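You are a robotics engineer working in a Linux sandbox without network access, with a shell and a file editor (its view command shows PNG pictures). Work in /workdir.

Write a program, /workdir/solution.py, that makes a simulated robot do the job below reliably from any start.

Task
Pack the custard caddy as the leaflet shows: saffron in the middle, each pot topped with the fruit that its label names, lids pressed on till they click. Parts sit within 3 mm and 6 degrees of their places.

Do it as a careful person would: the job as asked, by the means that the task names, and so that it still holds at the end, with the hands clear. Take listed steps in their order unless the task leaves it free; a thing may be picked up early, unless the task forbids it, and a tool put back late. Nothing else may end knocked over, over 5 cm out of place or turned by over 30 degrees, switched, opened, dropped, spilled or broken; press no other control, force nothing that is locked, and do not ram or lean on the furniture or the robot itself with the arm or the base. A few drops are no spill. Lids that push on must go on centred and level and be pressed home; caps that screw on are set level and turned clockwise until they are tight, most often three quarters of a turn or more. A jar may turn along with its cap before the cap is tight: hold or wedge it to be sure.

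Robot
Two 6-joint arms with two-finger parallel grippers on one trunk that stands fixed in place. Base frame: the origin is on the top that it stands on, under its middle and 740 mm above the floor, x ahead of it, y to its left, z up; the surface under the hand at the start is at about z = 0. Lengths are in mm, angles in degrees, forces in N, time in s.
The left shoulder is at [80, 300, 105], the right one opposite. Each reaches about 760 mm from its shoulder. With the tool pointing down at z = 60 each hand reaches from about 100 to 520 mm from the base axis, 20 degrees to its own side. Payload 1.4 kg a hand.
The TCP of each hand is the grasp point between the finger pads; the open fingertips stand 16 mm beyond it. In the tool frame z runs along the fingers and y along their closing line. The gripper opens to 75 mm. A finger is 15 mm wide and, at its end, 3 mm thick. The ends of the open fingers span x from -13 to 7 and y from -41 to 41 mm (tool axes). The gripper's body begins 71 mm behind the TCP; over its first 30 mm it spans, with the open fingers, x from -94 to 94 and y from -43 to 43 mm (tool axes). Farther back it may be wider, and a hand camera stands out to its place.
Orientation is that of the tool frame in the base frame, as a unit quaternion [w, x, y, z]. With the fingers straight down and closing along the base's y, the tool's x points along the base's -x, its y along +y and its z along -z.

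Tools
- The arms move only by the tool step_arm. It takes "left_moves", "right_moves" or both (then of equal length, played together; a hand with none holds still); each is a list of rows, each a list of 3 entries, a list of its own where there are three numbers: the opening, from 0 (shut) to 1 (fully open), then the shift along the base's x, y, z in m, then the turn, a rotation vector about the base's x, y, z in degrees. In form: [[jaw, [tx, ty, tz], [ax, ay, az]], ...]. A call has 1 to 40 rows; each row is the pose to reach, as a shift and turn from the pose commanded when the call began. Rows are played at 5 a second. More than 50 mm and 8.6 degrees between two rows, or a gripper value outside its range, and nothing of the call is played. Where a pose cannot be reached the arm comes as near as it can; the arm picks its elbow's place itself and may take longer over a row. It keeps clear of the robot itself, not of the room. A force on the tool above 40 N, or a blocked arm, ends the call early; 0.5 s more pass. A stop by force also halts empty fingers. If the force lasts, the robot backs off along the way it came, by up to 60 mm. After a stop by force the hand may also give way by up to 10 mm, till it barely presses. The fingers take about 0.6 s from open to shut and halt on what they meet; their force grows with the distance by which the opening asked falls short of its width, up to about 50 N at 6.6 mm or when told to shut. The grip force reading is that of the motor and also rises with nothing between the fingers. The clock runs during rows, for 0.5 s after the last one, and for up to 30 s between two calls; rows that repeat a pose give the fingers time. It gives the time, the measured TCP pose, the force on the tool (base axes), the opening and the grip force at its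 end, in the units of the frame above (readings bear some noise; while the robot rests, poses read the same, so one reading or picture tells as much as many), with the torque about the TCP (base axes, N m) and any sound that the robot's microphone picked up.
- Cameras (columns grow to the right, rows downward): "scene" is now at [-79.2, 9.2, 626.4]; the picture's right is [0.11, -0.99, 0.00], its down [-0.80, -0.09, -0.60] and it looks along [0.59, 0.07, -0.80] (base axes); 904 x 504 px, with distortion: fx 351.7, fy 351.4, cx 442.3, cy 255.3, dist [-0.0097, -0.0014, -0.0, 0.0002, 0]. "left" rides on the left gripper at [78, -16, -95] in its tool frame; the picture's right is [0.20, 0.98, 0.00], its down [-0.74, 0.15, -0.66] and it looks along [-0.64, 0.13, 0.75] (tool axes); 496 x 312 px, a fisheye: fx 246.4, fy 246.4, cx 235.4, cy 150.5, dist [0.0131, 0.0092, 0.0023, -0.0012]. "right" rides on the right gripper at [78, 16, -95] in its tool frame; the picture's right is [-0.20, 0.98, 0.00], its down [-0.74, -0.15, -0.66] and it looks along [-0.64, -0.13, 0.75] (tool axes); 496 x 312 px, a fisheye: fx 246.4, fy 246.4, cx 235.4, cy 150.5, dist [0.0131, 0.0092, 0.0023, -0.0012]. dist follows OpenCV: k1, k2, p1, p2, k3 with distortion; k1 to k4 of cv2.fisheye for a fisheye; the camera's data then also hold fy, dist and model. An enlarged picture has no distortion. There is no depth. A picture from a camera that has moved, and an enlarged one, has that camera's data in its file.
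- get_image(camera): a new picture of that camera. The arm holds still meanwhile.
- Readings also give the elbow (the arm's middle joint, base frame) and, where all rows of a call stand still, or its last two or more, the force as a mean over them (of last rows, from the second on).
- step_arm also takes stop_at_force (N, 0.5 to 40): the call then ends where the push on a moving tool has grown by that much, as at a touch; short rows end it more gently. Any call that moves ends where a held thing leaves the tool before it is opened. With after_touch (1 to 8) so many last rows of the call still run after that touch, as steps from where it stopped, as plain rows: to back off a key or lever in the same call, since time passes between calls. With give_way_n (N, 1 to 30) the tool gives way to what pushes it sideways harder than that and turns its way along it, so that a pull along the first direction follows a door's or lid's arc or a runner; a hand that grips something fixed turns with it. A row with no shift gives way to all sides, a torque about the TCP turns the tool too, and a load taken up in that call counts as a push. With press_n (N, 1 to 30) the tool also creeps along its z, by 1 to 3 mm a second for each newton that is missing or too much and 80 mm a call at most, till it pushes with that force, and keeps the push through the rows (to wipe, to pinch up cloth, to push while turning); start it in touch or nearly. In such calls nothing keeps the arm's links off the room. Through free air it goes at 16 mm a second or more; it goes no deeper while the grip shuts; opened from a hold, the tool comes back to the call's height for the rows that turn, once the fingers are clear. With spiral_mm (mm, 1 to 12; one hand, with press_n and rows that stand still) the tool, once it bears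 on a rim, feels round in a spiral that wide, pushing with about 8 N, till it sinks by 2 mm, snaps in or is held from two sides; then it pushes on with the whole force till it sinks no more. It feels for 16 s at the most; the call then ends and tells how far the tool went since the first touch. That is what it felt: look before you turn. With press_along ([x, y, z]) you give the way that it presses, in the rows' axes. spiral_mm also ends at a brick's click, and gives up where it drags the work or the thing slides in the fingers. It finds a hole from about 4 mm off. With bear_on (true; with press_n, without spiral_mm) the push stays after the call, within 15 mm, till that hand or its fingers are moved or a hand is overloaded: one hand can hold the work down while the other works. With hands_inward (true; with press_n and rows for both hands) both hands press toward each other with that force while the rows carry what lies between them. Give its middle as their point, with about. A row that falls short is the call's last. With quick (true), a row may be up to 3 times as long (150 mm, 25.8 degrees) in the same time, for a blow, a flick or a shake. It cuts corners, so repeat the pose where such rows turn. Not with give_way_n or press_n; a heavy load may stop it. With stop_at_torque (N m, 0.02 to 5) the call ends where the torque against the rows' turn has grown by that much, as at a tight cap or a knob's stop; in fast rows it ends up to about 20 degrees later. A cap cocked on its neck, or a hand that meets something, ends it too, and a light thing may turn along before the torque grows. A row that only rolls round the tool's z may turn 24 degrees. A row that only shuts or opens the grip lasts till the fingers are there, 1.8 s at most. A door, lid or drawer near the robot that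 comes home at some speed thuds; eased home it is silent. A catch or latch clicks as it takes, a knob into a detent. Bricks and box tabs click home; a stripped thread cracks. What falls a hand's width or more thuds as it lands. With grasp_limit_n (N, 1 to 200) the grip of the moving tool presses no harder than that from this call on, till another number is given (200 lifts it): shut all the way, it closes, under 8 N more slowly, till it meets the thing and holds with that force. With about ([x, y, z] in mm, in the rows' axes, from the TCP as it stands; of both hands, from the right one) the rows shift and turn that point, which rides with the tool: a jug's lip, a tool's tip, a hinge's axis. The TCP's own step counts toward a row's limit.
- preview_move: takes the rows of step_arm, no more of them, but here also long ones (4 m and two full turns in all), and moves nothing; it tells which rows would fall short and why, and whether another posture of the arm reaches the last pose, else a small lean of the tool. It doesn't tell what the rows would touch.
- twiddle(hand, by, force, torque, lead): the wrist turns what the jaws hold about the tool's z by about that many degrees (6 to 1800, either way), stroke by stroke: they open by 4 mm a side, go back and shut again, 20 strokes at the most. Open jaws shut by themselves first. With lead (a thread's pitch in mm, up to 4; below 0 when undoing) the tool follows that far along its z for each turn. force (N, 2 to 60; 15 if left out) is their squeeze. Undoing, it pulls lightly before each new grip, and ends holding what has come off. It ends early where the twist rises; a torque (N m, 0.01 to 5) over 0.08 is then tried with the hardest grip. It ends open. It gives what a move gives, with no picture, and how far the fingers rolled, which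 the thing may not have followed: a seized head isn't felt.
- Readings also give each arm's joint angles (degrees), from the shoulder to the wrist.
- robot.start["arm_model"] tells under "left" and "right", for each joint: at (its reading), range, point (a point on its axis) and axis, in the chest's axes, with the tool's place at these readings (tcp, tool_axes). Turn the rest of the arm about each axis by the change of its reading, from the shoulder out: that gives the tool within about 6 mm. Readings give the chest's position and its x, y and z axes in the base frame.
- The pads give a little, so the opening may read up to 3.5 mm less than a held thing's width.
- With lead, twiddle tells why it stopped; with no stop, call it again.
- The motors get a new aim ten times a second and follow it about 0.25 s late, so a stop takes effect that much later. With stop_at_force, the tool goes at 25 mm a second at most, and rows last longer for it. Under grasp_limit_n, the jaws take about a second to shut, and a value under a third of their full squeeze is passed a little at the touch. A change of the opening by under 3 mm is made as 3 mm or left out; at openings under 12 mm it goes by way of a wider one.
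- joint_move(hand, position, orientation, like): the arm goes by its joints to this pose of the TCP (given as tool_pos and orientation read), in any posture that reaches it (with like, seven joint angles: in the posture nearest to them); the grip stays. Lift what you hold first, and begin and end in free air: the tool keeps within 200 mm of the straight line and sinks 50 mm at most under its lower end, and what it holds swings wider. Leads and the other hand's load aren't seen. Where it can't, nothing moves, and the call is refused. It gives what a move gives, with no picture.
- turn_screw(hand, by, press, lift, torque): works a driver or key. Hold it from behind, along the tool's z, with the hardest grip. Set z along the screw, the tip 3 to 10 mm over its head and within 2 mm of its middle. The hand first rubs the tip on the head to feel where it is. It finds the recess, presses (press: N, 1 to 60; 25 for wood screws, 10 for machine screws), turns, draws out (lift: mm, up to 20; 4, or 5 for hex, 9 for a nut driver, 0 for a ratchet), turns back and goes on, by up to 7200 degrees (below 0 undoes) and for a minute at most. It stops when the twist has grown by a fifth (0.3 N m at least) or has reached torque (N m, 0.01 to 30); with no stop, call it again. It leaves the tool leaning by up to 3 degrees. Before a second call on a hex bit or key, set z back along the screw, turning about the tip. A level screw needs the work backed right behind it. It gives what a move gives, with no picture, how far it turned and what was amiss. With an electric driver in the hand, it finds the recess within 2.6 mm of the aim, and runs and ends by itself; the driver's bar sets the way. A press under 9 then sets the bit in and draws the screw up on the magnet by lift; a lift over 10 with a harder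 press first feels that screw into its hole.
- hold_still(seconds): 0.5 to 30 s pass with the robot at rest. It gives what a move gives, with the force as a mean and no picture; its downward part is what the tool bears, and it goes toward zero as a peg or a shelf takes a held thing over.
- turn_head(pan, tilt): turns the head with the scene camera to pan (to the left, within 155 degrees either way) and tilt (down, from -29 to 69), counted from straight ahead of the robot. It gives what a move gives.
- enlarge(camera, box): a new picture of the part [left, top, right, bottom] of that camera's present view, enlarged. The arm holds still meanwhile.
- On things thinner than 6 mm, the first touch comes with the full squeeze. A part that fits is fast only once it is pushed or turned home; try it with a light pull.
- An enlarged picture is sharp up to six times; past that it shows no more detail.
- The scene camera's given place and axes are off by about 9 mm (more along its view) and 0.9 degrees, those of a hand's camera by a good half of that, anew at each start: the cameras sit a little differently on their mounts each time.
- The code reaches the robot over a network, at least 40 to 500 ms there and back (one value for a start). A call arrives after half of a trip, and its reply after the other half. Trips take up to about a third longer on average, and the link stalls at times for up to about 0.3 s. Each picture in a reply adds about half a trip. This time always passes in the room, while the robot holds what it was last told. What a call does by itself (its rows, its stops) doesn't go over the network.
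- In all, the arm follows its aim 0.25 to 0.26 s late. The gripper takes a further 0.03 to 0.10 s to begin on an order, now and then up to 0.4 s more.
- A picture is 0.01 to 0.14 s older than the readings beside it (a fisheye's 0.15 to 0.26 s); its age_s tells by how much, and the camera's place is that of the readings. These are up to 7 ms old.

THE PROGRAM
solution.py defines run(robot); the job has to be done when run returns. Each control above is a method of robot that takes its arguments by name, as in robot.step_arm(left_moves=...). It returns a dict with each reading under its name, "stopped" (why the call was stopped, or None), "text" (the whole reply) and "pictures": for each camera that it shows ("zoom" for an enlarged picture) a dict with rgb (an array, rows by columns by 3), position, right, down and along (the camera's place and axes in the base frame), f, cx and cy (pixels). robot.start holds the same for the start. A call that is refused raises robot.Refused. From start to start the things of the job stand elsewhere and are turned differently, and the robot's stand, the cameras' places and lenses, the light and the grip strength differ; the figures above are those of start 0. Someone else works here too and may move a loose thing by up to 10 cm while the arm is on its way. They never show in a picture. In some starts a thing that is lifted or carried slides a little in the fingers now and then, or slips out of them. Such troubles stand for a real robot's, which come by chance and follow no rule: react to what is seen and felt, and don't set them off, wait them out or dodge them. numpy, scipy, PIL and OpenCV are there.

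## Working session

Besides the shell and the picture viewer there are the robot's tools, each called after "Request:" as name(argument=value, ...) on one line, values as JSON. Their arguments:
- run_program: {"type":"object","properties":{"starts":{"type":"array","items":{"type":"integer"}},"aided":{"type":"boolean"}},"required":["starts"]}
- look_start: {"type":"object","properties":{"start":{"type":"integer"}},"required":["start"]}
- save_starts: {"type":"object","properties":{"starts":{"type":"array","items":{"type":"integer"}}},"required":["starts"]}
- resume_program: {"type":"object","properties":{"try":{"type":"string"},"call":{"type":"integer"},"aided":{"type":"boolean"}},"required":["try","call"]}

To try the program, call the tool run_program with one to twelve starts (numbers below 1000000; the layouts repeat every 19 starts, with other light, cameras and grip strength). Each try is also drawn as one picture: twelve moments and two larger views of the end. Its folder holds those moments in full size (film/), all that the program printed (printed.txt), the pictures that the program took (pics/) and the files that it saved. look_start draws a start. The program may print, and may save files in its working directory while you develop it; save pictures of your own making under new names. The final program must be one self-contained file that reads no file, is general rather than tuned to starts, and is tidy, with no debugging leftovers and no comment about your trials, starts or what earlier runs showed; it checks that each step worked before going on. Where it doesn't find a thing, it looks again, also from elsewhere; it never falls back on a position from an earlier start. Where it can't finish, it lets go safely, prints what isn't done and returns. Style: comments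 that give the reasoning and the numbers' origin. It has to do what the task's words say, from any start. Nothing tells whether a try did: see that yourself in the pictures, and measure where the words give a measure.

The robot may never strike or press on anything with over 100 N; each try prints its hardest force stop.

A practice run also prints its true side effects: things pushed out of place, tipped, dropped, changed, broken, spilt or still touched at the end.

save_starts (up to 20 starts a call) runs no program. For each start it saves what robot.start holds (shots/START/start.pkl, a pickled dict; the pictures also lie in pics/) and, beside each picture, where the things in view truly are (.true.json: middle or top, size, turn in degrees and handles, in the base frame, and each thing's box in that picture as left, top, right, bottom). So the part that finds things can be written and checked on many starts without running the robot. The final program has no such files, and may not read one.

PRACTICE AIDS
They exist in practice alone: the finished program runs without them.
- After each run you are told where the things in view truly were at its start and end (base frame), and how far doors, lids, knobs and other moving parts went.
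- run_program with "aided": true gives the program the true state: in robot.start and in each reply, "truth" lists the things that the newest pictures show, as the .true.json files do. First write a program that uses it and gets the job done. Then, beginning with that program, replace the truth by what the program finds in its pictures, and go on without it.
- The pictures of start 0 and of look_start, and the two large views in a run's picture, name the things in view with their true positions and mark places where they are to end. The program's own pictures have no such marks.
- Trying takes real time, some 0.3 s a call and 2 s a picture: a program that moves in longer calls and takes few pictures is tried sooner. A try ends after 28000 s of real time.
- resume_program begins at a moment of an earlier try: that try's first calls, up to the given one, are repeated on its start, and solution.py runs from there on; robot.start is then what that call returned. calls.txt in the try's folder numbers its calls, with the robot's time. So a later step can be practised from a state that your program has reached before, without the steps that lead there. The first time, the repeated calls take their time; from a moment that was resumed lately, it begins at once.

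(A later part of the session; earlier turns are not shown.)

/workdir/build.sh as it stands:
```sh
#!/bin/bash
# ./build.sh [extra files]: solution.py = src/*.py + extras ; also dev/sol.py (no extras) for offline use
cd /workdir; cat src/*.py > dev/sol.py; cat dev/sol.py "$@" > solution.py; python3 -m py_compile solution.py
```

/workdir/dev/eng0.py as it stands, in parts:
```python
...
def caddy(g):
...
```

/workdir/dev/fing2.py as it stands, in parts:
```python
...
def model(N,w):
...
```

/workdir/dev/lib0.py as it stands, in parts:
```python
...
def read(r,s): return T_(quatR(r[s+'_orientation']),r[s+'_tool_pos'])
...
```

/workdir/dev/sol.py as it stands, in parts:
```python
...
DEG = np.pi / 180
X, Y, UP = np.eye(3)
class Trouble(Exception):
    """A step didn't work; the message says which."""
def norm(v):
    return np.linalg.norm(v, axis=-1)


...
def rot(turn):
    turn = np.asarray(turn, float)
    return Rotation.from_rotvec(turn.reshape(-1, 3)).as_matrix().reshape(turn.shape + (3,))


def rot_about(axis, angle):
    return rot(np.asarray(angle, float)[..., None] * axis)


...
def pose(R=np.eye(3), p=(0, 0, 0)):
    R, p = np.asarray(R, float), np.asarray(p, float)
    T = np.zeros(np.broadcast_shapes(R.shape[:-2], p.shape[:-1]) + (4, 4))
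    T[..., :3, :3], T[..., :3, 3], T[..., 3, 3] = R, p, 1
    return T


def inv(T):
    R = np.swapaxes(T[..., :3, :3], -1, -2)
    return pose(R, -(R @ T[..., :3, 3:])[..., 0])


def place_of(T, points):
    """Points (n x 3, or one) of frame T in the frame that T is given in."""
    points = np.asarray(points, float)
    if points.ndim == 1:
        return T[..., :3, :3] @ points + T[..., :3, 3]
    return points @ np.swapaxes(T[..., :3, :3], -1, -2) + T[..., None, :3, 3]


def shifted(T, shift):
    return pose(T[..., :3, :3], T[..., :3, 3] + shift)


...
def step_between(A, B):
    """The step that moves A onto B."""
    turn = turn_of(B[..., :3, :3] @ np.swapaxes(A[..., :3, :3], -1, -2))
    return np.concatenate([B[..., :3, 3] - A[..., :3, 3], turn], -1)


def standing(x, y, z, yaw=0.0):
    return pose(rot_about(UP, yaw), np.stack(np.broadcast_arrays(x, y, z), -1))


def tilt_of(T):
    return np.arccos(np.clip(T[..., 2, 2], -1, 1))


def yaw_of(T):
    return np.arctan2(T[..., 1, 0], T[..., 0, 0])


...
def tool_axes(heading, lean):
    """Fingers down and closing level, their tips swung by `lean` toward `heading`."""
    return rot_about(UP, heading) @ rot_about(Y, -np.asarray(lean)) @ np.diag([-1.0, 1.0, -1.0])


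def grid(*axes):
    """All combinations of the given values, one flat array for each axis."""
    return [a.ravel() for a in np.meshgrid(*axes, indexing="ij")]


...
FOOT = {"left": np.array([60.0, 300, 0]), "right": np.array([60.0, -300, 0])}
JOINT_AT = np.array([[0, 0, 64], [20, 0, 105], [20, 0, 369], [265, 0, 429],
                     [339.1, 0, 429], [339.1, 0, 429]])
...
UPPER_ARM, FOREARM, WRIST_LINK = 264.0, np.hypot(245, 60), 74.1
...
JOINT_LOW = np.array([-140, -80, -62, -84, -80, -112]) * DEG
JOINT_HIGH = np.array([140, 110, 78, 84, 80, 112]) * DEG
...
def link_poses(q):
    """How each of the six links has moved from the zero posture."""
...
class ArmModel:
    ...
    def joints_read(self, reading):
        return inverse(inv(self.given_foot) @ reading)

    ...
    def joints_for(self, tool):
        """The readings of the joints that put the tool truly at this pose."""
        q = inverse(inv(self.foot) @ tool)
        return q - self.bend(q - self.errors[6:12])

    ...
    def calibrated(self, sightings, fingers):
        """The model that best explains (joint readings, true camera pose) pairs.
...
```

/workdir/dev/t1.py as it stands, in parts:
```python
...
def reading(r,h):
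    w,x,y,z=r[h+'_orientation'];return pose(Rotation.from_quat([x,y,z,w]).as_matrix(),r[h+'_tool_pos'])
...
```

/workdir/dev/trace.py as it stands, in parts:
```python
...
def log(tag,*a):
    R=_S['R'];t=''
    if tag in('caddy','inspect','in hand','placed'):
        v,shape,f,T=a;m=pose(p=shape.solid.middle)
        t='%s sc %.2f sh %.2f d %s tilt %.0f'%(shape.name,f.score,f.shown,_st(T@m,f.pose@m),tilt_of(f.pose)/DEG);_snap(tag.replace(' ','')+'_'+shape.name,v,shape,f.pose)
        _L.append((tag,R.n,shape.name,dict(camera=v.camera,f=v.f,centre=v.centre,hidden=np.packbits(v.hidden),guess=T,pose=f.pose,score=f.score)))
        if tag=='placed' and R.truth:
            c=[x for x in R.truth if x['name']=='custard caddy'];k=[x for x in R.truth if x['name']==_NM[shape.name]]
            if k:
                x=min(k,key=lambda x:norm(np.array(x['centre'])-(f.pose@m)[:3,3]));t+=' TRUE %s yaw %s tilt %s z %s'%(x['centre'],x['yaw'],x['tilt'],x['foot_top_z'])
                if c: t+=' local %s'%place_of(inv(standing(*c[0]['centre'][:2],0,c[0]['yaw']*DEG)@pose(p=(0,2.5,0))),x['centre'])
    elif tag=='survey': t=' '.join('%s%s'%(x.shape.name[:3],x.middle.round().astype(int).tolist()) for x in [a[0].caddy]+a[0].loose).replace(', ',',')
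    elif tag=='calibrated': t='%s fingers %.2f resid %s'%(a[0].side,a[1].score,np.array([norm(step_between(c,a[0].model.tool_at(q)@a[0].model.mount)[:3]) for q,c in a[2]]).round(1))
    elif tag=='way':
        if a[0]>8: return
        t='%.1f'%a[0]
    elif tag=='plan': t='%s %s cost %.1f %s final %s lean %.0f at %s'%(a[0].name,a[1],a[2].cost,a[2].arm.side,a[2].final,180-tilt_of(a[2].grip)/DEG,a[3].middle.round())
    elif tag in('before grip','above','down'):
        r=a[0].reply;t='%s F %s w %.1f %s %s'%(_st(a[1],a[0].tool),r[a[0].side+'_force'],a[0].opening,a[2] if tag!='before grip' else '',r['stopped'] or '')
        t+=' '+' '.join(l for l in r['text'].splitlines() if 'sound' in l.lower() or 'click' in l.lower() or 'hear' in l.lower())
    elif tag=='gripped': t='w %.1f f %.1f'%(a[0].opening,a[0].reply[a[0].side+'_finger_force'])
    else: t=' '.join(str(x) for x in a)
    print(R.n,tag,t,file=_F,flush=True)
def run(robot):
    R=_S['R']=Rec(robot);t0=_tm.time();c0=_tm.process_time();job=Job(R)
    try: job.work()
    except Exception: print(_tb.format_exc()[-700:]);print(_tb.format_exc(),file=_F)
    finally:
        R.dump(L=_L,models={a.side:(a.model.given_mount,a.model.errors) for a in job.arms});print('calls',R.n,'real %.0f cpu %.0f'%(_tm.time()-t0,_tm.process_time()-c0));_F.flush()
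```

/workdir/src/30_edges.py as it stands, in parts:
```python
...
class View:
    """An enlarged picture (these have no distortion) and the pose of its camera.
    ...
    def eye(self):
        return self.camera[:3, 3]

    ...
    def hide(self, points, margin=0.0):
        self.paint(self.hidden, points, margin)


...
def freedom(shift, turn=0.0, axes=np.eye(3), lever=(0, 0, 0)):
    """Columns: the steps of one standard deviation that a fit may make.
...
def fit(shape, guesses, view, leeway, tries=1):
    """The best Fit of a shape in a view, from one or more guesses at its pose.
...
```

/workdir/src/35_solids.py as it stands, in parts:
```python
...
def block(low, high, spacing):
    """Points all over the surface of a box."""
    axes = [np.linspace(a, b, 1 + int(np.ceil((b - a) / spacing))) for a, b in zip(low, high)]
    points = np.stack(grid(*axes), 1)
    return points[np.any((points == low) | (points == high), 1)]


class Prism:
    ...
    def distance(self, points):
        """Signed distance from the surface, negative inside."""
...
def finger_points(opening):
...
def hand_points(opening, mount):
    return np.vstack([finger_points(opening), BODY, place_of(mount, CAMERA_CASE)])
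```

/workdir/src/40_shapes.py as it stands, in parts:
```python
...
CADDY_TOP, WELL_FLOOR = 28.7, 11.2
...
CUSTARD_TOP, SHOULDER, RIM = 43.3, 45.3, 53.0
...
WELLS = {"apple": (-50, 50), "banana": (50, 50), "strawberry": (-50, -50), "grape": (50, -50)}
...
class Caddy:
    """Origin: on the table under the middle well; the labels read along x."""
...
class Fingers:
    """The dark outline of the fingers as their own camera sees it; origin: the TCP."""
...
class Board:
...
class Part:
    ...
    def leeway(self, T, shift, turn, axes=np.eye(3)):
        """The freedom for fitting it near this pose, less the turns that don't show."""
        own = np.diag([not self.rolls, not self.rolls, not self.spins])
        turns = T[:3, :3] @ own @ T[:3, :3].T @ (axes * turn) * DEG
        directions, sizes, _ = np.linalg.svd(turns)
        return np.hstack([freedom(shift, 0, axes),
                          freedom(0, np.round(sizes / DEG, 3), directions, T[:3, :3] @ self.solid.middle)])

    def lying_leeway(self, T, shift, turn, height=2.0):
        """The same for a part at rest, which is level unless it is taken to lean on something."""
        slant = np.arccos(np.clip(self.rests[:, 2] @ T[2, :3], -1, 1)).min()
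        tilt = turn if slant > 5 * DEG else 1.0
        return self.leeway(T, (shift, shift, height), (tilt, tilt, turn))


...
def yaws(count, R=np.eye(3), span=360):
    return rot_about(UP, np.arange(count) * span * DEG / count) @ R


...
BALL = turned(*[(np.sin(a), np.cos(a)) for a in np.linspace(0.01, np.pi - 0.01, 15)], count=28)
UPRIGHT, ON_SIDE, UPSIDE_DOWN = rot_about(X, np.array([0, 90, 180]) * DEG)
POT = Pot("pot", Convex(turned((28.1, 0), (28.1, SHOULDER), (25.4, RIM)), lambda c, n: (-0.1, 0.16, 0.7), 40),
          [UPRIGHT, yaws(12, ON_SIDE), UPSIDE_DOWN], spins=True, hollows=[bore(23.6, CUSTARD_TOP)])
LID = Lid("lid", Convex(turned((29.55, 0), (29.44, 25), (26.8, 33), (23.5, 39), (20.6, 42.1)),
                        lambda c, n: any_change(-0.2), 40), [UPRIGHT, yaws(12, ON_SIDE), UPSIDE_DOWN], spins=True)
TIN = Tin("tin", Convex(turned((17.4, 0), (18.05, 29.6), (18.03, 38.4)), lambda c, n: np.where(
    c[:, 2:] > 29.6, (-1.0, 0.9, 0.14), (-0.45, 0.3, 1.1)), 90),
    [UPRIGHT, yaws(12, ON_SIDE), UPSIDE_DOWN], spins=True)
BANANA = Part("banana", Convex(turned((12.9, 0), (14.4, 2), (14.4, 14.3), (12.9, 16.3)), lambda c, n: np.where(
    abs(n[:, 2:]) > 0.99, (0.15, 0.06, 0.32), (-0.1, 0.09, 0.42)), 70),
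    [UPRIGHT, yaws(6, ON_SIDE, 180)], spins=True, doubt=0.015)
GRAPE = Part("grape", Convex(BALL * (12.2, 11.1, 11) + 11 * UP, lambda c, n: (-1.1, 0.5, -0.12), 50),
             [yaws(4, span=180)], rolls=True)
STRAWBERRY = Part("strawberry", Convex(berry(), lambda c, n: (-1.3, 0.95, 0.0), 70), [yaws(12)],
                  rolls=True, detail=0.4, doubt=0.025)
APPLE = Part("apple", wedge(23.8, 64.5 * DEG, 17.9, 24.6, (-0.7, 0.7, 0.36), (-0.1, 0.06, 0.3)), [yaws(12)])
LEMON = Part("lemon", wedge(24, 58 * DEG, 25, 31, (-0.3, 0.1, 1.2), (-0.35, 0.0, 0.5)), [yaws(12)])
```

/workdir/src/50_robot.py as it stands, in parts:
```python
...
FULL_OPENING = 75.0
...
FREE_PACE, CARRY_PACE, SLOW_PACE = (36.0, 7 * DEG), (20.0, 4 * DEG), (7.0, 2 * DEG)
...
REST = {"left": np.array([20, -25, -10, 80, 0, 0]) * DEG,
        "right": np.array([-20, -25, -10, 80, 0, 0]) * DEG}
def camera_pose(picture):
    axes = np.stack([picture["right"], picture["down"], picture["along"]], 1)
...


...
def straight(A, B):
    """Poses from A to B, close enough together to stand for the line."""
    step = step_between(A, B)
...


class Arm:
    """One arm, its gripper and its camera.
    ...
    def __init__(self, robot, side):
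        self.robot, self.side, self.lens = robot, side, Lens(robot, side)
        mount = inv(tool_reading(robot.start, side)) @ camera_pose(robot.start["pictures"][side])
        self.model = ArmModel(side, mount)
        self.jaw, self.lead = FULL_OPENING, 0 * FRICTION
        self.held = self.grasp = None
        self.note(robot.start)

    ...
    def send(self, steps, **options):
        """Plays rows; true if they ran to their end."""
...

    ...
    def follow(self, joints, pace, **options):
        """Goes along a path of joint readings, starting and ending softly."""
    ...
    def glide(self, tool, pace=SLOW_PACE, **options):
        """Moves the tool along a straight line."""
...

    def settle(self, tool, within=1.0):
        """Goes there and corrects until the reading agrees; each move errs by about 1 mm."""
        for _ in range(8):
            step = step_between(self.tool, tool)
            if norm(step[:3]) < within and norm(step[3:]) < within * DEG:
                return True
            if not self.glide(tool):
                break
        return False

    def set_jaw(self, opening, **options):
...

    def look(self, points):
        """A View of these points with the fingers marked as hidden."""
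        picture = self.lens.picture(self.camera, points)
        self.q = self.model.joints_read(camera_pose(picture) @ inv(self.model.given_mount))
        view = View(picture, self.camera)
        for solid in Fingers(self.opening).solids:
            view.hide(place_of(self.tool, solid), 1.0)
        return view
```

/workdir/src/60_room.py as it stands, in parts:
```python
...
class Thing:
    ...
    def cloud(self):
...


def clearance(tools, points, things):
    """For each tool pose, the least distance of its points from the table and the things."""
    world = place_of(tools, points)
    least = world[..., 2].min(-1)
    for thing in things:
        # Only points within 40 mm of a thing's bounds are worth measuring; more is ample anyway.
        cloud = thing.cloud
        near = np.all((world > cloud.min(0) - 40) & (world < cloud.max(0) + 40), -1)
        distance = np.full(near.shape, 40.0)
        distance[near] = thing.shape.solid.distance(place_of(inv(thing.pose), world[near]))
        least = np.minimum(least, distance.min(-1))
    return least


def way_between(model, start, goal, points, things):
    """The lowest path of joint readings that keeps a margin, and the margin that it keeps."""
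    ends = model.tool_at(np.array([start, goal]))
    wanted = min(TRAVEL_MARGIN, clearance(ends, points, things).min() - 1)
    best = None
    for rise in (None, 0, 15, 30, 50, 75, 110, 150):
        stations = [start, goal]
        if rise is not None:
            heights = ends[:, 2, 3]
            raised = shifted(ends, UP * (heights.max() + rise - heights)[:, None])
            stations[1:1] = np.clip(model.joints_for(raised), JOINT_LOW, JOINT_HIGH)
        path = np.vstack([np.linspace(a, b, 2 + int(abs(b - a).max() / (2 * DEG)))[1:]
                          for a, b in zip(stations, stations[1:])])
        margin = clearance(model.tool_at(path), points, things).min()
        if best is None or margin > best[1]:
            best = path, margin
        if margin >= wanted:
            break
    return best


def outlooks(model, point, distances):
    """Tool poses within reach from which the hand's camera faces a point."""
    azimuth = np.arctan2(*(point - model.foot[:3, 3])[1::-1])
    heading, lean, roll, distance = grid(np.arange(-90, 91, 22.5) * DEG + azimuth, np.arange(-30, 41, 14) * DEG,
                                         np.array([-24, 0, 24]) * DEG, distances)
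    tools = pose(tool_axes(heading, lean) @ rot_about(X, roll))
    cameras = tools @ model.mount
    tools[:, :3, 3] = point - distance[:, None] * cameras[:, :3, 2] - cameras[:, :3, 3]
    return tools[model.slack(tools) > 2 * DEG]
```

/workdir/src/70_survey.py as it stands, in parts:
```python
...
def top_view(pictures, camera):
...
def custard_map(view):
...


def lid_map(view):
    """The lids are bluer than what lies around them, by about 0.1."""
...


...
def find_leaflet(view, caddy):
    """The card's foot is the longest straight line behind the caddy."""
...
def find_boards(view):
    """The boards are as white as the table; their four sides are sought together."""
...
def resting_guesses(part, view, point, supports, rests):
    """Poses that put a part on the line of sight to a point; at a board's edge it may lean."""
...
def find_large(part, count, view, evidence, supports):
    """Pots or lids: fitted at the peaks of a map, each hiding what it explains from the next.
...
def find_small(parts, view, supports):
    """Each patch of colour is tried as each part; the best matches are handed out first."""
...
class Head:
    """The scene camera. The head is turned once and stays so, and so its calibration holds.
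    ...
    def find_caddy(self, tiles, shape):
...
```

```bash
cd /workdir && python3 - <<'E'
p='/workdir/src/60_room.py';s=open(p).read()
s=s.replace('''def way_between(''','''def own_room(model, tools, points):
    """How far the hand's points stay from its upper arm, whose axis the robot keeps 50 mm from."""
    link = model.foot @ link_poses(model.joints_for(tools))[1]
    local = place_of(inv(link) @ tools, points) - JOINT_AT[1]
    local[..., 2] -= np.clip(local[..., 2], 0, UPPER_ARM)
    return norm(local).min(-1) - 50


def way_between(''')
s=s.replace('''    return tools[model.slack(tools) > 2 * DEG]''','''    tools = tools[model.slack(tools) > 2 * DEG]
    return tools[own_room(model, tools, hand_points(FULL_OPENING, model.mount)) > 10]''')
s=s.replace('''def clearance(''','''ROBOT_PARTS = [Thing(Post, pose())] + [Thing(Plate, pose(p=foot)) for foot in FOOT.values()]


def clearance(''')
open(p,'w').write(s)

p='/workdir/src/50_robot.py';s=open(p).read()
s=s.replace('''        self.held = self.grasp = None
''','''        self.calibrated, self.load = False, None
''')
s=s.replace('''    def settle(self, tool, within=1.0):
        """Goes there and corrects until the reading agrees; each move errs by about 1 mm."""
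        for _ in range(8):
            step = step_between(self.tool, tool)
            if norm(step[:3]) < within and norm(step[3:]) < within * DEG:
                return True
            if not self.glide(tool):
                break
        return False
''','''    def miss(self, tool):
        """How far the tool is from a pose, a degree counting as a millimetre."""
        step = step_between(self.tool, tool)
        return max(norm(step[:3]), norm(step[3:]) / DEG)

    def settle(self, tool, within, tries=4):
        """Corrects in free air until the reading agrees; each move errs anew by about 1 mm."""
        for _ in range(tries):
            if self.miss(tool) < within or not self.glide(tool):
                break

    def rise(self, height):
        """Goes straight up, or as nearly so as the joints allow."""
        joints = self.model.joints_for(straight(self.tool, shifted(self.tool, height * UP))[1:])
        low, high = np.minimum(JOINT_LOW - 2 * DEG, self.q), np.maximum(JOINT_HIGH + 2 * DEG, self.q)
        return self.follow(np.clip(joints, low, high), SLOW_PACE)
''')
s=s.replace('''    def look(self, points):
        """A View of these points with the fingers marked as hidden."""
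        picture = self.lens.picture(self.camera, points)
        self.q = self.model.joints_read(camera_pose(picture) @ inv(self.model.given_mount))
        view = View(picture, self.camera)
''','''    def look(self, points):
        """A View of these points with the fingers marked as hidden."""
        picture = self.lens.picture(self.camera, points)
        # The camera's place is given more finely than the tool's own reading.
        self.q = self.model.joints_read(camera_pose(picture) @ inv(self.model.given_mount))
        view = View(picture, self.camera)
''')
open(p,'w').write(s)
E
cat > src/80_plan.py <<'E'


# ---------------------------------------------------------------------------
# Choosing a hand, a grip and where to set a part down. Costs have no unit; an
# easy carry costs about 4.
# ---------------------------------------------------------------------------

FINGERTIP = 16.5
# How far back from a grip the hand looks at a part, and how far it rises afterwards.
LOOK_FAR, LOOK_NEAR, LIFT = 95.0, 48.0, 40.0
RELAY_COST = 9.0
HEADINGS, LEANS = np.arange(0, 360, 15), np.arange(-180, 180, 7.5)
# On the table a part may be let go this far from level (degrees): all of them then rock back.
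TILTS = np.arange(-4, 5) * 7.5


def backed(tool, distance):
    return tool @ pose(p=-distance * UP)


def tilt_cost(degrees):
    return (degrees / 7.5) ** 2


def effort(model, tools, opening, things, taking=False, strict=True):
    """A cost for each tool pose, infinite where the hand can't work.

    It grows with the lean of the hand, with the slope of the closing line, near the joints'
    limits and near other things. The hand leaves straight up; when `taking` it comes in along
    its fingers. Plans are `strict`, which leaves a reserve for how the grip turns out.
    """
    shape, tools = tools.shape[:-2], tools.reshape(-1, 4, 4)
    cost = np.full(len(tools), np.inf)
    lean, slope = np.pi - tilt_of(tools), abs(np.arcsin(tools[:, 2, 1]))
    k = np.flatnonzero((lean < (53 if strict else 65) * DEG) & (slope < 37 * DEG))
    if len(k):
        way = [tools[k], shifted(tools[k], 20 * UP), shifted(tools[k], LIFT * UP)]
        way = np.array(way + [backed(tools[k], d) for d in (20, LOOK_NEAR, LOOK_FAR) if taking])
        slack = model.slack(way).min(0) + (0 if strict else 3 * DEG)
        k, way, slack = k[slack > 0], way[:, slack > 0], slack[slack > 0]
    if len(k):
        points = hand_points(opening, model.mount)
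        room = np.minimum(clearance(way, points, things), own_room(model, way, points)).min(0)
        cost[k] = np.where(room > (1.2 if strict else -1), (lean[k] / (24 * DEG)) ** 2 + (slope[k] / (12 * DEG)) ** 2
                           + 3 * np.exp(-slack / (7 * DEG)) + 8 * np.exp(-room / 3.5), np.inf)
    return cost.reshape(shape)


class Hold:
    """A way to hold a part, with its grips (tool poses in the part's frame) by heading and lean.

    The fingers close on `width` with `force`, around the point `height` up the part's axis,
    and their tips reach `reach` past it. They come in `spare` wider than the part, and open by
    `play` to let it go, `drop` above its seat.
    """

    def __init__(self, part, spare, raised, width, force, height, reach, play, drop, headings=HEADINGS):
        self.width, self.force, self.play, self.drop = width, force, play, drop
        self.opening, self.allowed = min(width + spare, FULL_OPENING), np.isin(HEADINGS, headings)
        axes = tool_axes(HEADINGS[:, None] * DEG, LEANS * DEG)
        # From the side the part is gripped about its middle, from below as far past that.
        middle = part.solid.middle[2]
        point = (middle + (height + raised - middle) * np.cos(LEANS * DEG))[:, None] * UP
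        self.grips = pose(axes, point - (FINGERTIP - reach) * axes[..., 2])

    def taking(self, model, T, things):
        cost = np.full(self.grips.shape[:2], np.inf)
        cost[self.allowed] = effort(model, T @ self.grips[self.allowed], self.opening, things, taking=True)
        return cost

    def leaving(self, model, goal, things):
        tools = shifted(goal.pose, self.drop * UP * goal.final) @ self.grips
        cost = effort(model, tools, self.width + self.play, things)
        if goal.any_spin:
            cost = np.broadcast_to(cost.min(0), cost.shape)
        if not goal.final:
            cost = np.min([np.roll(cost, round(tilt / 7.5), 1) + tilt_cost(tilt) for tilt in TILTS], 0)
        return cost


def holds(part, *sizes):
    """The usual hold first; then, for tight places, one with the fingers nearly shut and one higher up."""
    return [Hold(part, spare, raised, *sizes) for spare, raised in ((20, 0), (8, 0), (8, 3), (8, 6))]


# Fruit dents from 7 N on, and at 15 N a lid goes 3 mm out of round. The apple is taken by its
# flat ends; opened that wide the fingers would wedge in the pot's mouth, so it is let go above it.
# Pots and tin are pushed a little past their seats, which the soft arm takes up.
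#                     width, force, height, reach, play, drop
HOLDS = {TIN: holds(TIN, 36, 20, 33, 7, 12, -1.5),
         POT: holds(POT, 56, 20, 37, 12, 12, -1.5),
         LID: holds(LID, 59, 4, 16, 10, 10, 2),
         BANANA: holds(BANANA, 29, 3, 10, 4.5, 4.5, 1.5),
         GRAPE: holds(GRAPE, 23, 3, 11, 5.5, 7, 1),
         STRAWBERRY: holds(STRAWBERRY, 30, 3, 14.5, 5.5, 5, 1.5),
         APPLE: holds(APPLE, 36, 3, 11.5, 3, 6, 5, (90, 270))}


class Goal:
    """Where a part is to be left: its seat if `final`, else a stop on the way."""

    def __init__(self, T, any_spin, final=False):
        self.pose, self.any_spin, self.final = T, any_spin, final


class Move:
    """One carry; its cost includes that of the carries that have to follow."""

    def __init__(self, cost=np.inf, arm=None, hold=None, grip=None, goal=None):
        self.cost, self.arm, self.hold, self.grip, self.goal = cost, arm, hold, grip, goal

    def __lt__(self, other):
        return self.cost < other.cost


def free_spots(things, near):
    """A few flat places with room for a part and a hand, the nearest first."""
    x, y = grid(np.arange(180.0, 481, 15), np.arange(-480.0, 481, 15))
    spots, room = np.stack([x, y, 0 * x], 1), np.full(len(x), np.inf)
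    for thing in things:
        local = place_of(inv(thing.pose), spots + 5 * UP)
        if thing.shape is Board:
            beyond = (abs(local[:, :2]) - Board.solid.half[:2]).max(1)
            spots[beyond < 0, 2] = 2 * Board.solid.half[2]
            room = np.minimum(room, abs(beyond) + 20)
        else:
            room = np.minimum(room, thing.shape.solid.distance(local))
    chosen = []
    for k in np.argsort(norm(spots - near) + 3 * np.maximum(75 - room, 0)):
        if room[k] > 52 and len(chosen) < 6 and all(norm(spots[k] - s) > 90 for s in chosen):
            chosen.append(spots[k])
    return chosen


def resting(part, R, spot):
    """Poses with these attitudes that have the part's middle over a spot and its lowest point on it."""
    lowest = (R[..., 2, :] @ part.hull.cloud.T).min(-1)
    return pose(R, spot - R @ part.solid.middle * [1, 1, 0] - lowest[..., None] * UP)


def plan(arms, thing, hold, seat, things):
    """The best next Move that brings a thing to its seat, or nearer to that.

    Set down on the way, a part can be stood up, turned, gripped anew or handed to the other
    arm. Where it can't be stood up at once, it is first laid on its side in a better direction.
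    """
    part, options = thing.shape, []

    def offer(goal, further):
        options.append((goal, [further + hold.leaving(arm.model, goal, things) for arm in arms]))

    def taking(T):
        return [hold.taking(arm.model, T, things) for arm in arms]

    def best(costs):
        totals = [(a + b, arm, goal) for goal, leaving in options for a, b, arm in zip(costs, leaving, arms)]
        total, arm, goal = min(totals, key=lambda t: t[0].min())
        return Move(total.min(), arm, hold, hold.grips.reshape(-1, 4, 4)[np.argmin(total)], goal)

    first = taking(thing.pose)
    if np.min(first) == np.inf:
        return Move()
    offer(seat, 0.0)
    spots = free_spots(things, (thing.middle + 2 * seat.pose[:3, 3]) / 3)
    stages = [(UPRIGHT[None] if seat.any_spin else yaws(8), RELAY_COST + 3)]
    if tilt_of(thing.pose) > 45 * DEG:
        stages.append((yaws(8, ON_SIDE), np.inf))
    for attitudes, good_enough in stages:
        if best(first).cost < good_enough:
            break
        for stop in [T for spot in spots for T in resting(part, attitudes, spot)]:
            further = RELAY_COST + best(taking(stop)).cost
            if further + 1 < best(first).cost:
                offer(Goal(stop, seat.any_spin), further)
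    return best(first)


def way_to_leave(model, load, goal, things):
    """The pose in which to leave a held part at a goal, given how it sits in the fingers."""
    part, hold = load.thing.shape, load.hold
    spins = np.arange(0, 360, 5) if goal.any_spin else np.array([0] if goal.final else [-10, 0, 10])
    poses, more = goal.pose @ pose(rot_about(UP, spins * DEG)), 0.0
    if not goal.final:
        lowest = place_of(goal.pose, part.hull.cloud)[:, 2].min()
        spot = np.r_[place_of(goal.pose, part.solid.middle)[:2], lowest]
        closing = (poses @ inv(load.grasp))[:, :3, 1]
        poses = resting(part, rot(TILTS[:, None, None] * DEG * closing) @ poses[:, :3, :3], spot)
        more = tilt_cost(TILTS)[:, None]
    tools = shifted(poses, hold.drop * UP * goal.final) @ inv(load.grasp)
    cost = more + effort(model, tools, hold.width + hold.play, things, strict=False)
    return poses.reshape(-1, 4, 4)[np.argmin(cost)] if cost.min() < np.inf else None
E
cat > src/90_job.py <<'E'


# ---------------------------------------------------------------------------
# The job.
# ---------------------------------------------------------------------------

FRUITS = {"apple": APPLE, "banana": BANANA, "strawberry": STRAWBERRY, "grape": GRAPE}
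# The leaflet draws the apple's skin and the strawberry's tip toward the caddy's +y.
DRAWN_YAW = {APPLE: 0.0, STRAWBERRY: 90 * DEG}
NEEDED = {TIN: 1, POT: 4, LID: 4, **{fruit: 1 for fruit in FRUITS.values()}}
# A true fit finds a third or more of a part's edges, a fit to something else a fifth at most.
LEAST_SCORE = 0.25


def seat_in_caddy(part, well):
    x, y = WELLS.get(well, (0, 0))
    z = {TIN: 0, POT: 0, LID: SHOULDER}.get(part, CUSTARD_TOP)
    return standing(x, y, WELL_FLOOR + z, DRAWN_YAW.get(part, 0.0))


def log(*a):
    pass


class Load:
    """A thing in the fingers. `grasp` is its pose in the tool's frame, `taken` that at the grip."""

    def __init__(self, thing, hold, grasp, opening):
        self.thing, self.hold, self.grasp, self.taken, self.opening = thing, hold, grasp, grasp, opening


class Job:
    def __init__(self, robot):
        self.robot, self.head = robot, None
        self.arms = [Arm(robot, "left"), Arm(robot, "right")]
        self.caddy, self.fixed, self.loose, self.packed = None, ROBOT_PARTS, [], {}

    # --- what is where ---

    def around(self, *without):
        things = self.fixed + self.loose + [self.caddy] + list(self.packed.values())
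        return [t for t in things if t is not None and t not in without]

    @property
    def boards(self):
        return [t for t in self.fixed if t.shape is Board]

    def caddy_shape(self):
        return Caddy([well for part, well in self.packed if part in (TIN, POT)])

    def seat(self, part, well):
        return self.caddy.pose @ seat_in_caddy(part, well)

    def over_caddy(self, thing):
        return Caddy.solid.distance(place_of(inv(self.caddy.pose), thing.middle) * [1, 1, 0]) < 1

    def move_caddy(self, T):
        self.caddy = Thing(Caddy, T)
        for (part, well), thing in self.packed.items():
            thing.pose = self.seat(part, well)

    def hide_packed(self, view):
        for thing in self.packed.values():
            view.hide(place_of(thing.pose, thing.shape.hull.cloud), 1.5)
        return view

    def survey(self):
        self.head = self.head or Head(self.robot)
        tiles = self.head.tiles()
        self.move_caddy(self.head.find_caddy(tiles, self.caddy_shape()))
        view = top_view(tiles, self.head.camera)
        leaflet = find_leaflet(view, self.caddy.pose)
        for thing in leaflet:
            view.hide(thing.cloud, 6)
        self.fixed = ROBOT_PARTS + leaflet + find_boards(view)
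        for thing in [self.caddy, *self.packed.values()]:
            view.hide(thing.cloud, 2)
        missing = {part: count - sum(p is part for p, _ in self.packed) for part, count in NEEDED.items()}
        self.loose = find_large(POT, missing[POT], view, custard_map(view), self.boards)
        small = [part for part in (TIN, *FRUITS.values()) if missing[part]]
        self.loose += find_small(small + [LEMON], view, self.boards)
        self.loose += find_large(LID, missing[LID], view, lid_map(view), self.boards)
        log("survey", self)

    def sight_caddy(self, arm, shift, turn, tries=2):
        """The caddy as this arm's camera sees it now, past what is packed and what is held."""
        T = self.caddy.pose
        view = self.hide_packed(arm.look(place_of(T, block((-110, -115, CADDY_TOP), (110, 110, CADDY_TOP + 0.1), 30))))
        for thing in self.loose:
            view.hide(place_of(thing.pose, thing.shape.hull.cloud), 1.5)
        found = fit(self.caddy_shape(), T, view, freedom(shift, turn, lever=view.eye - T[:3, 3]), tries)
        log("caddy", view, self.caddy_shape(), found, T)
        if found.score < 0.45:
            raise Trouble("the caddy isn't where it was")
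        return found.pose

    def follow_caddy(self, arm):
        """Takes the caddy to be where the hand sees it, so that the arm's own errors cancel."""
        self.move_caddy(self.sight_caddy(arm, 2, 0.6))

    def calibrate(self, arm):
        """Finds the camera's place from the fingers, and the arm's errors from eight views of the caddy."""
        view = arm.look(place_of(arm.tool, finger_points(arm.opening)[:72]))
        view.camera, view.hidden = np.eye(4), 0 * view.hidden
        guess = inv(arm.model.mount)
        fingers = fit(Fingers(arm.opening), guess, view, freedom(6, 0.5, lever=-guess[:3, 3]), tries=4)
        sightings = []
        while len(sightings) < 8:
            tools = outlooks(arm.model, self.caddy.middle, [240, 320])
            room = clearance(tools, hand_points(arm.jaw, arm.model.mount), self.around())
            tools = tools[(room > 39) & (tools[:, 2, 3] > 130)]
            joints = arm.model.joints_for(tools)
            # Each view is as unlike the earlier ones as can be; the inner joints count for more.
            novelty = [norm((joints - q) * [2, 1.5, 1.5, 1, 1, 0.5]) for q, _ in sightings]
            self.travel(arm, tools[np.argmax(np.min(novelty, 0) if novelty else arm.model.slack(tools))])
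            seen = self.sight_caddy(arm, *((8, 3, 4) if len(sightings) < 2 else (3, 0.8)))
            sightings.append((arm.q, self.caddy.pose @ inv(seen) @ arm.camera))
            arm.model = arm.model.calibrated(sightings, fingers if fingers.score > 0.5 else None)
        arm.calibrated = True
        log("calibrated", arm, fingers, sightings)

    # --- getting about ---

    def check(self, arm, went_through):
        """After a move: the load is still there, and nothing stopped the arm."""
        load = arm.load
        if load:
            load.thing.pose = arm.tool @ load.grasp
            if arm.opening < load.opening - 6:
                arm.load = None
                log("slip", arm, load)
                raise Trouble("the %s slipped out of the fingers" % load.thing.shape.name)
        if not went_through:
            raise Trouble("the %s arm was stopped: %s" % (arm.side, arm.reply["stopped"]))

    def go(self, arm, joints):
        points, held = hand_points(max(arm.jaw, arm.opening), arm.model.mount), arm.load and arm.load.thing
        if held:
            points = np.vstack([points, place_of(arm.load.grasp, held.shape.solid.cloud)])
        path, margin = way_between(arm.model, arm.q, joints, points, self.around(held))
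        log("way", margin)
        self.check(arm, arm.follow(path, CARRY_PACE if held else FREE_PACE))

    def travel(self, arm, tool):
        for other in self.arms:
            if other is not arm:
                self.park(other)
        self.go(arm, arm.model.joints_for(tool))

    def park(self, arm):
        if abs(arm.q - REST[arm.side]).max() > 4 * DEG:
            self.go(arm, REST[arm.side])

    # --- measuring parts with a hand's camera ---

    def look_at(self, arm, thing, margin):
        view = arm.look(thing.middle + BALL * (norm(thing.shape.solid.half[1:]) + margin))
        view.plain = not (self.over_caddy(thing) or arm.load)
        return view

    def inspect(self, arm, thing, wide):
        """Measures a loose thing. Its height is known the better over the caddy."""
        part, height = thing.shape, 0.7 if self.over_caddy(thing) else 2.0
        view = self.look_at(arm, thing, 22 if wide else 8)
        guesses = thing.pose[None]
        if wide and view.plain:
            rests = part.rests[:1] if part.spins and tilt_of(thing.pose) < 45 * DEG else part.rests
            guesses = np.concatenate([guesses, resting_guesses(part, view, thing.middle, self.boards, rests)])
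        found = fit(part, guesses, view, lambda T: part.lying_leeway(T, *((4, 8) if wide else (1.5, 3)), height), tries=2)
        log("inspect", view, part, found, thing.pose)
        if found.score < LEAST_SCORE:
            raise Trouble("the %s isn't where it was" % part.name)
        thing.pose = found.pose

    def check_grasp(self, arm):
        """Measures how the held part sits in the fingers: as it was taken, unless it has slid."""
        load, part = arm.load, arm.load.thing.shape
        view = self.look_at(arm, load.thing, 7)
        guess, axes = arm.tool @ load.taken, arm.tool[:3, :3]
        found = fit(part, guess, view, part.leeway(guess, (1.5, 1.2, 1.5), (1, 2, 1.5), axes), tries=2)
        slid = fit(part, guess, view, part.leeway(guess, (3, 1.5, 5), (2, 8, 4), axes), tries=4)
        found = slid if slid.score > 1.15 * found.score else found
        log("in hand", view, part, found, guess)
        if found.score < LEAST_SCORE:
            raise Trouble("the %s doesn't sit in the fingers as it should" % part.name)
        load.thing.pose, load.grasp = found.pose, inv(arm.tool) @ found.pose

    # --- taking a part ---

    def plan(self, thing, well):
        part, move = thing.shape, Move()
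        for hold in HOLDS[part]:
            for any_spin in (False, True) if part in DRAWN_YAW else (True,):
                if move.cost == np.inf:
                    move = plan(self.arms, thing, hold, Goal(self.seat(part, well), any_spin, True), self.around(thing))
        return move

    def approach(self, thing, well, move):
        """Looks at a thing from the planned side and thinks again, until the plan stands."""
        for _ in range(3):
            arm = move.arm
            arm.jaw = move.hold.opening
            self.travel(arm, backed(thing.pose @ move.grip, LOOK_FAR))
            self.inspect(arm, thing, True)
            earlier, move = move, self.plan(thing, well)
            if move.cost == np.inf:
                raise Trouble("the %s can't be gripped" % thing.shape.name)
            turn = norm(step_between(arm.tool, thing.pose @ move.grip)[3:])
            if move.arm is arm and turn < 30 * DEG:
                break
        return move

    def take(self, thing, move):
        arm, hold, part = move.arm, move.hold, thing.shape
        arm.jaw = hold.opening
        self.travel(arm, backed(thing.pose @ move.grip, LOOK_NEAR))
        if self.over_caddy(thing):
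            within = inv(self.caddy.pose) @ thing.pose
            self.follow_caddy(arm)
            thing.pose = self.caddy.pose @ within
        self.inspect(arm, thing, False)
        tool = thing.pose @ move.grip
        if hold is not HOLDS[part][0]:
            arm.settle(backed(tool, hold.width / 2 + 5), 1.0)
        self.check(arm, arm.glide(tool))
        if arm.miss(tool) > 6:
            raise Trouble("something is in the fingers' way at the %s" % part.name)
        arm.settle(tool, 1.5, 2)
        log("before grip", arm, tool, thing)
        # The fingers will push the part to the middle between them.
        grasp = inv(arm.tool) @ thing.pose
        grasp = shifted(grasp, -Y * place_of(grasp, place_of(move.grip, 10 * UP))[1])
        arm.set_jaw(0, grasp_limit_n=hold.force)
        log("gripped", arm, thing)
        if not -7 < arm.opening - hold.width < 4:
            arm.set_jaw(hold.opening)
            raise Trouble("the fingers missed the %s" % part.name)
        arm.load = Load(thing, hold, grasp, arm.opening)
        self.check(arm, arm.rise(LIFT))
        self.check_grasp(arm)

    # --- leaving it ---

    def leaving_pose(self, arm, goal):
        T = way_to_leave(arm.model, arm.load, goal, self.around(arm.load.thing))
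        if T is None:
            raise Trouble("the %s can't be put there from this grip" % arm.load.thing.shape.name)
        return T

    def let_go(self, arm):
        hold, arm.load = arm.load.hold, None
        arm.set_jaw(max(arm.opening, hold.width) + hold.play)
        self.check(arm, arm.rise(LIFT))

    def set_down(self, arm, goal):
        load, T = arm.load, self.leaving_pose(arm, goal)
        self.travel(arm, shifted(T, 25 * UP) @ inv(load.grasp))
        self.check(arm, arm.glide(T @ inv(load.grasp)))
        self.let_go(arm)
        load.thing.pose = goal.pose if load.thing.shape.spins or tilt_of(inv(goal.pose) @ T) > DEG else T

    def insert(self, arm, goal):
        """Brings the load over its seat, aims from two heights, lowers it and lets go."""
        load, part = arm.load, arm.load.thing.shape
        seat = inv(self.caddy.pose) @ self.leaving_pose(arm, goal)
        # How far above its seat the part first meets something. A lid has to pass over the fruit, too.
        entry = {TIN: CADDY_TOP - WELL_FLOOR, POT: CADDY_TOP - WELL_FLOOR, LID: RIM - SHOULDER}.get(part, RIM - CUSTARD_TOP)
        hover = entry + (34 if part is LID else 15)

        def tool(height):
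            return shifted(self.caddy.pose @ seat, height * UP) @ inv(load.grasp)

        def aim():
            self.check_grasp(arm)
            self.follow_caddy(arm)
            self.leaving_pose(arm, Goal(self.caddy.pose @ seat, False, True))

        self.travel(arm, tool(hover))
        for _ in range(3):
            aim()
            self.check(arm, arm.glide(tool(entry + 4)))
            aim()
            arm.settle(tool(entry + 3), 1.0)
            log("above", arm, tool(entry + 3), "")
            self.check(arm, arm.glide(tool(load.hold.drop)))
            log("down", arm, tool(load.hold.drop), "")
            if arm.tool[2, 3] < tool(load.hold.drop + 6)[2, 3]:
                if part in FRUITS.values():
                    arm.settle(tool(load.hold.drop), 0.9)
                    log("down", arm, tool(load.hold.drop), "")
                return self.let_go(arm)
            self.check(arm, arm.rise(entry + 10))
        raise Trouble("the %s won't go in" % part.name)

    def misplacement(self, arm, thing, well):
        """How far a part that was just left lies beside its seat and above it, and its tilt."""
        part = thing.shape
        self.follow_caddy(arm)
        seat = self.seat(part, well)
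        guess = standing(*seat[:3, 3], yaw_of(thing.pose))
        thing.pose = guess
        view = self.look_at(arm, thing, 12)
        height = 0.5 if part in FRUITS.values() else 3
        found = fit(part, guess, view, part.leeway(guess, (2.5, 2.5, height), 4), tries=4)
        log("placed", view, part, found, guess)
        if found.score < LEAST_SCORE:
            raise Trouble("the %s isn't in its place" % part.name)
        thing.pose = found.pose
        offset = thing.middle - place_of(seat, part.solid.middle)
        return norm(offset[:2]), offset[2], tilt_of(inv(seat) @ found.pose)

    def press(self, arm, lid):
        """Presses a lid home with the shut fingers' tips on the middle of its top."""
        arm.set_jaw(0, grasp_limit_n=10)
        axes = tool_axes(*grid(HEADINGS * DEG, np.arange(-30, 46, 7.5) * DEG))
        # A leaning finger touches with the lower corner of its tip.
        corner = np.where(axes[:, 2, :1] < -0.05, 6, np.where(axes[:, 2, :1] > 0.05, -7, 0)) * X + FINGERTIP * UP
        tools = pose(axes, place_of(lid.pose, 2 * LID.solid.middle) - (axes @ corner[..., None])[..., 0])
        cost = effort(arm.model, tools, 0, self.around(lid)) + norm(step_between(arm.tool, tools)[:, 3:])
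        tool = tools[np.argmin(cost)]
        self.travel(arm, shifted(tool, 12 * UP))
        arm.settle(shifted(tool, 8 * UP), 1.5)
        log("above", arm, tool, "")
        for k in range(16):
            arm.send(np.tile(np.r_[-2.0 * UP, 0, 0, 0], (3, 1)))
            log("down", arm, tool, k)
            if "click" in arm.reply["text"] or arm.reply["stopped"]:
                break
        clicked = "click" in arm.reply["text"]
        arm.jaw = 0
        arm.rise(LIFT + 2 * k)
        return clicked

    def pack(self, part, well):
        for attempt in range(8):
            things = [t for t in self.loose if t.shape is part]
            choices = [(self.plan(t, well), t) for t in [t for t in things if self.over_caddy(t)] or things]
            if not choices:
                raise Trouble("no %s is in sight" % part.name)
            move, thing = min(choices, key=lambda c: c[0].cost)
            if move.cost == np.inf:
                raise Trouble("the %s can't be gripped" % part.name)
            log("plan", part, well, move, thing)
            move = self.approach(thing, well, move)
            self.take(thing, move)
            if not move.goal.final:
                self.set_down(move.arm, move.goal)
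                continue
            self.insert(move.arm, move.goal)
            beside, above, tilt = self.misplacement(move.arm, thing, well)
            if part is LID:
                done = beside < 3 and self.press(move.arm, thing)
                self.misplacement(move.arm, thing, well)
            elif part in (TIN, POT):
                done = beside < 3 and above < 5
            else:
                done = beside < 1.9 + 0.2 * attempt
            if done:
                self.loose.remove(thing)
                self.packed[part, well] = thing
                return self.move_caddy(self.caddy.pose)
        raise Trouble("the %s doesn't come to sit right" % part.name)

    def steps(self):
        """The leaflet's order. The wells far from the hand come first, so it needn't reach over."""
        def far_first(side):
            return sorted(WELLS, key=lambda well: -norm(self.seat(POT, well)[:3, 3] - FOOT[side]))
        steps = [(TIN, "middle")] + [(POT, well) for well in far_first("left")]
        steps += [(FRUITS[well], well) for well in far_first("right")] + [(LID, well) for well in far_first("right")]
        return [step for step in steps if step not in self.packed]

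    def clear_hands(self):
        """Sets down whatever is held, and takes both hands out of the way."""
        for arm in self.arms:
            if abs(arm.q - REST[arm.side]).max() > 4 * DEG:
                arm.rise(max(130 - arm.tool[2, 3], 0) + 1)
            if arm.load:
                thing = arm.load.thing
                for spot in free_spots(self.around(thing), thing.middle):
                    goal = Goal(resting(thing.shape, UPRIGHT, spot), True)
                    if arm.load and way_to_leave(arm.model, arm.load, goal, self.around(thing)) is not None:
                        self.set_down(arm, goal)
            self.park(arm)

    def work(self):
        for _ in range(8):
            try:
                self.clear_hands()
                self.survey()
                for arm in self.arms:
                    if not arm.calibrated:
                        self.calibrate(arm)
                for part, well in self.steps():
                    self.pack(part, well)
                self.clear_hands()
                return
            except Trouble as trouble:
                log("TROUBLE", trouble)
                print("Starting afresh: %s." % trouble)
E
python3 - <<'E'
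p='/workdir/dev/trace.py';s=open(p).read()
s=s.replace("a[2].arm.side,a[2].final,180-tilt_of(a[2].grip)/DEG,a[3].middle.round())","a[2].arm.side,(a[2].goal.final,a[2].goal.any_spin,HOLDS[a[0]].index(a[2].hold)),180-tilt_of(a[2].grip)/DEG,a[3].middle.round())")
s=s.replace("    elif tag=='gripped':","    elif tag=='slip': t='%s at %s: %s'%(a[1].thing.shape.name,a[1].thing.middle.round(),a[0].reply['stopped'])\n    elif tag=='gripped':")
s=s.replace("l for l in r['text'].splitlines() if 'sound' in l.lower() or 'click' in l.lower() or 'hear' in l.lower())","l for l in r['text'].splitlines() if 'sound' in l.lower() or 'click' in l.lower() or 'hear' in l.lower() or 'reach' in l.lower())")
s=s.replace("t+=' TRUE %s yaw %s tilt %s z %s'%(x['centre'],x['yaw'],x['tilt'],x['foot_top_z'])","t+=' TRUE tilt %s z %s'%(x['tilt'],x['foot_top_z'])")
s=s.replace("x['centre'])\n    elif tag=='survey'","x['centre'])+' yaw %.0f'%((x['yaw']-c[0]['yaw']+180)%360-180)+' seen %s yaw %.0f'%(place_of(inv(_S['job'].caddy.pose),(f.pose@m)[:3,3]),yaw_of(inv(_S['job'].caddy.pose)@f.pose)/DEG)\n    elif tag=='survey'")
s=s.replace("job=Job(R)","job=_S['job']=Job(R)")
s=s.replace("print(_tb.format_exc()[-700:])","print(_tb.format_exc()[-300:])")
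open(p,'w').write(s)
E
./build.sh dev/trace.py; sed -n 1,30p dev/sv3.py
```

```text
from sv2 import *
import io,contextlib
NM={'pot':'custard pot','lid':'dome lid','tin':'saffron tin','banana':'banana slice','grape':'seedless grape','strawberry':'ripe strawberry','apple':'apple piece','lemon':'lemon wedge'}
def cmp(t,tr):
    c=[x for x in tr if x['name']==NM[t.shape.name]]
    if not c: return ''
    x=min(c,key=lambda x:norm(t.middle-x['centre']));e=t.middle-x['centre']
    return '%.0f/%.0f'%(norm(e),min(tilt_of(t.pose)/DEG,180-tilt_of(t.pose)/DEG)-min(x['tilt'],180-x['tilt']))
if __name__=='__main__':
  ims=[]
  for s in [int(a) for a in sys.argv[1:]] or STARTS:
    v,C,tr,info=prep(s);L=find_leaflet(v,C)
    for l in L: v.hide(l.cloud,6)
    B=find_boards(v);v.hide(Thing(Caddy,C).cloud,2);t0=time.time()
    buf=io.StringIO()
    with contextlib.redirect_stdout(buf):
        pots=find_large(POT,4,v,custard_map(v),B);h=v.hidden.copy()
        lids=find_large(LID,4,v,lid_map(v),B)
    v.hidden[:]=h
    t1=time.time();small=find_small([TIN,BANANA,GRAPE,STRAWBERRY,APPLE,LEMON],v,B);t2=time.time()
    print(s,' '.join(l.split()[1] for l in buf.getvalue().splitlines()),'|',' '.join(cmp(t,tr) for t in pots+lids),'%.1f %.1f'%(t1-t0,t2-t1))
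    print('    ',' '.join('%s %s (%.2f %.2f %.2f)'%(t.shape.name[:3],cmp(t,tr),t.info[0],*t.info[2:]) for t in sorted(small,key=lambda t:t.shape.name)))
```

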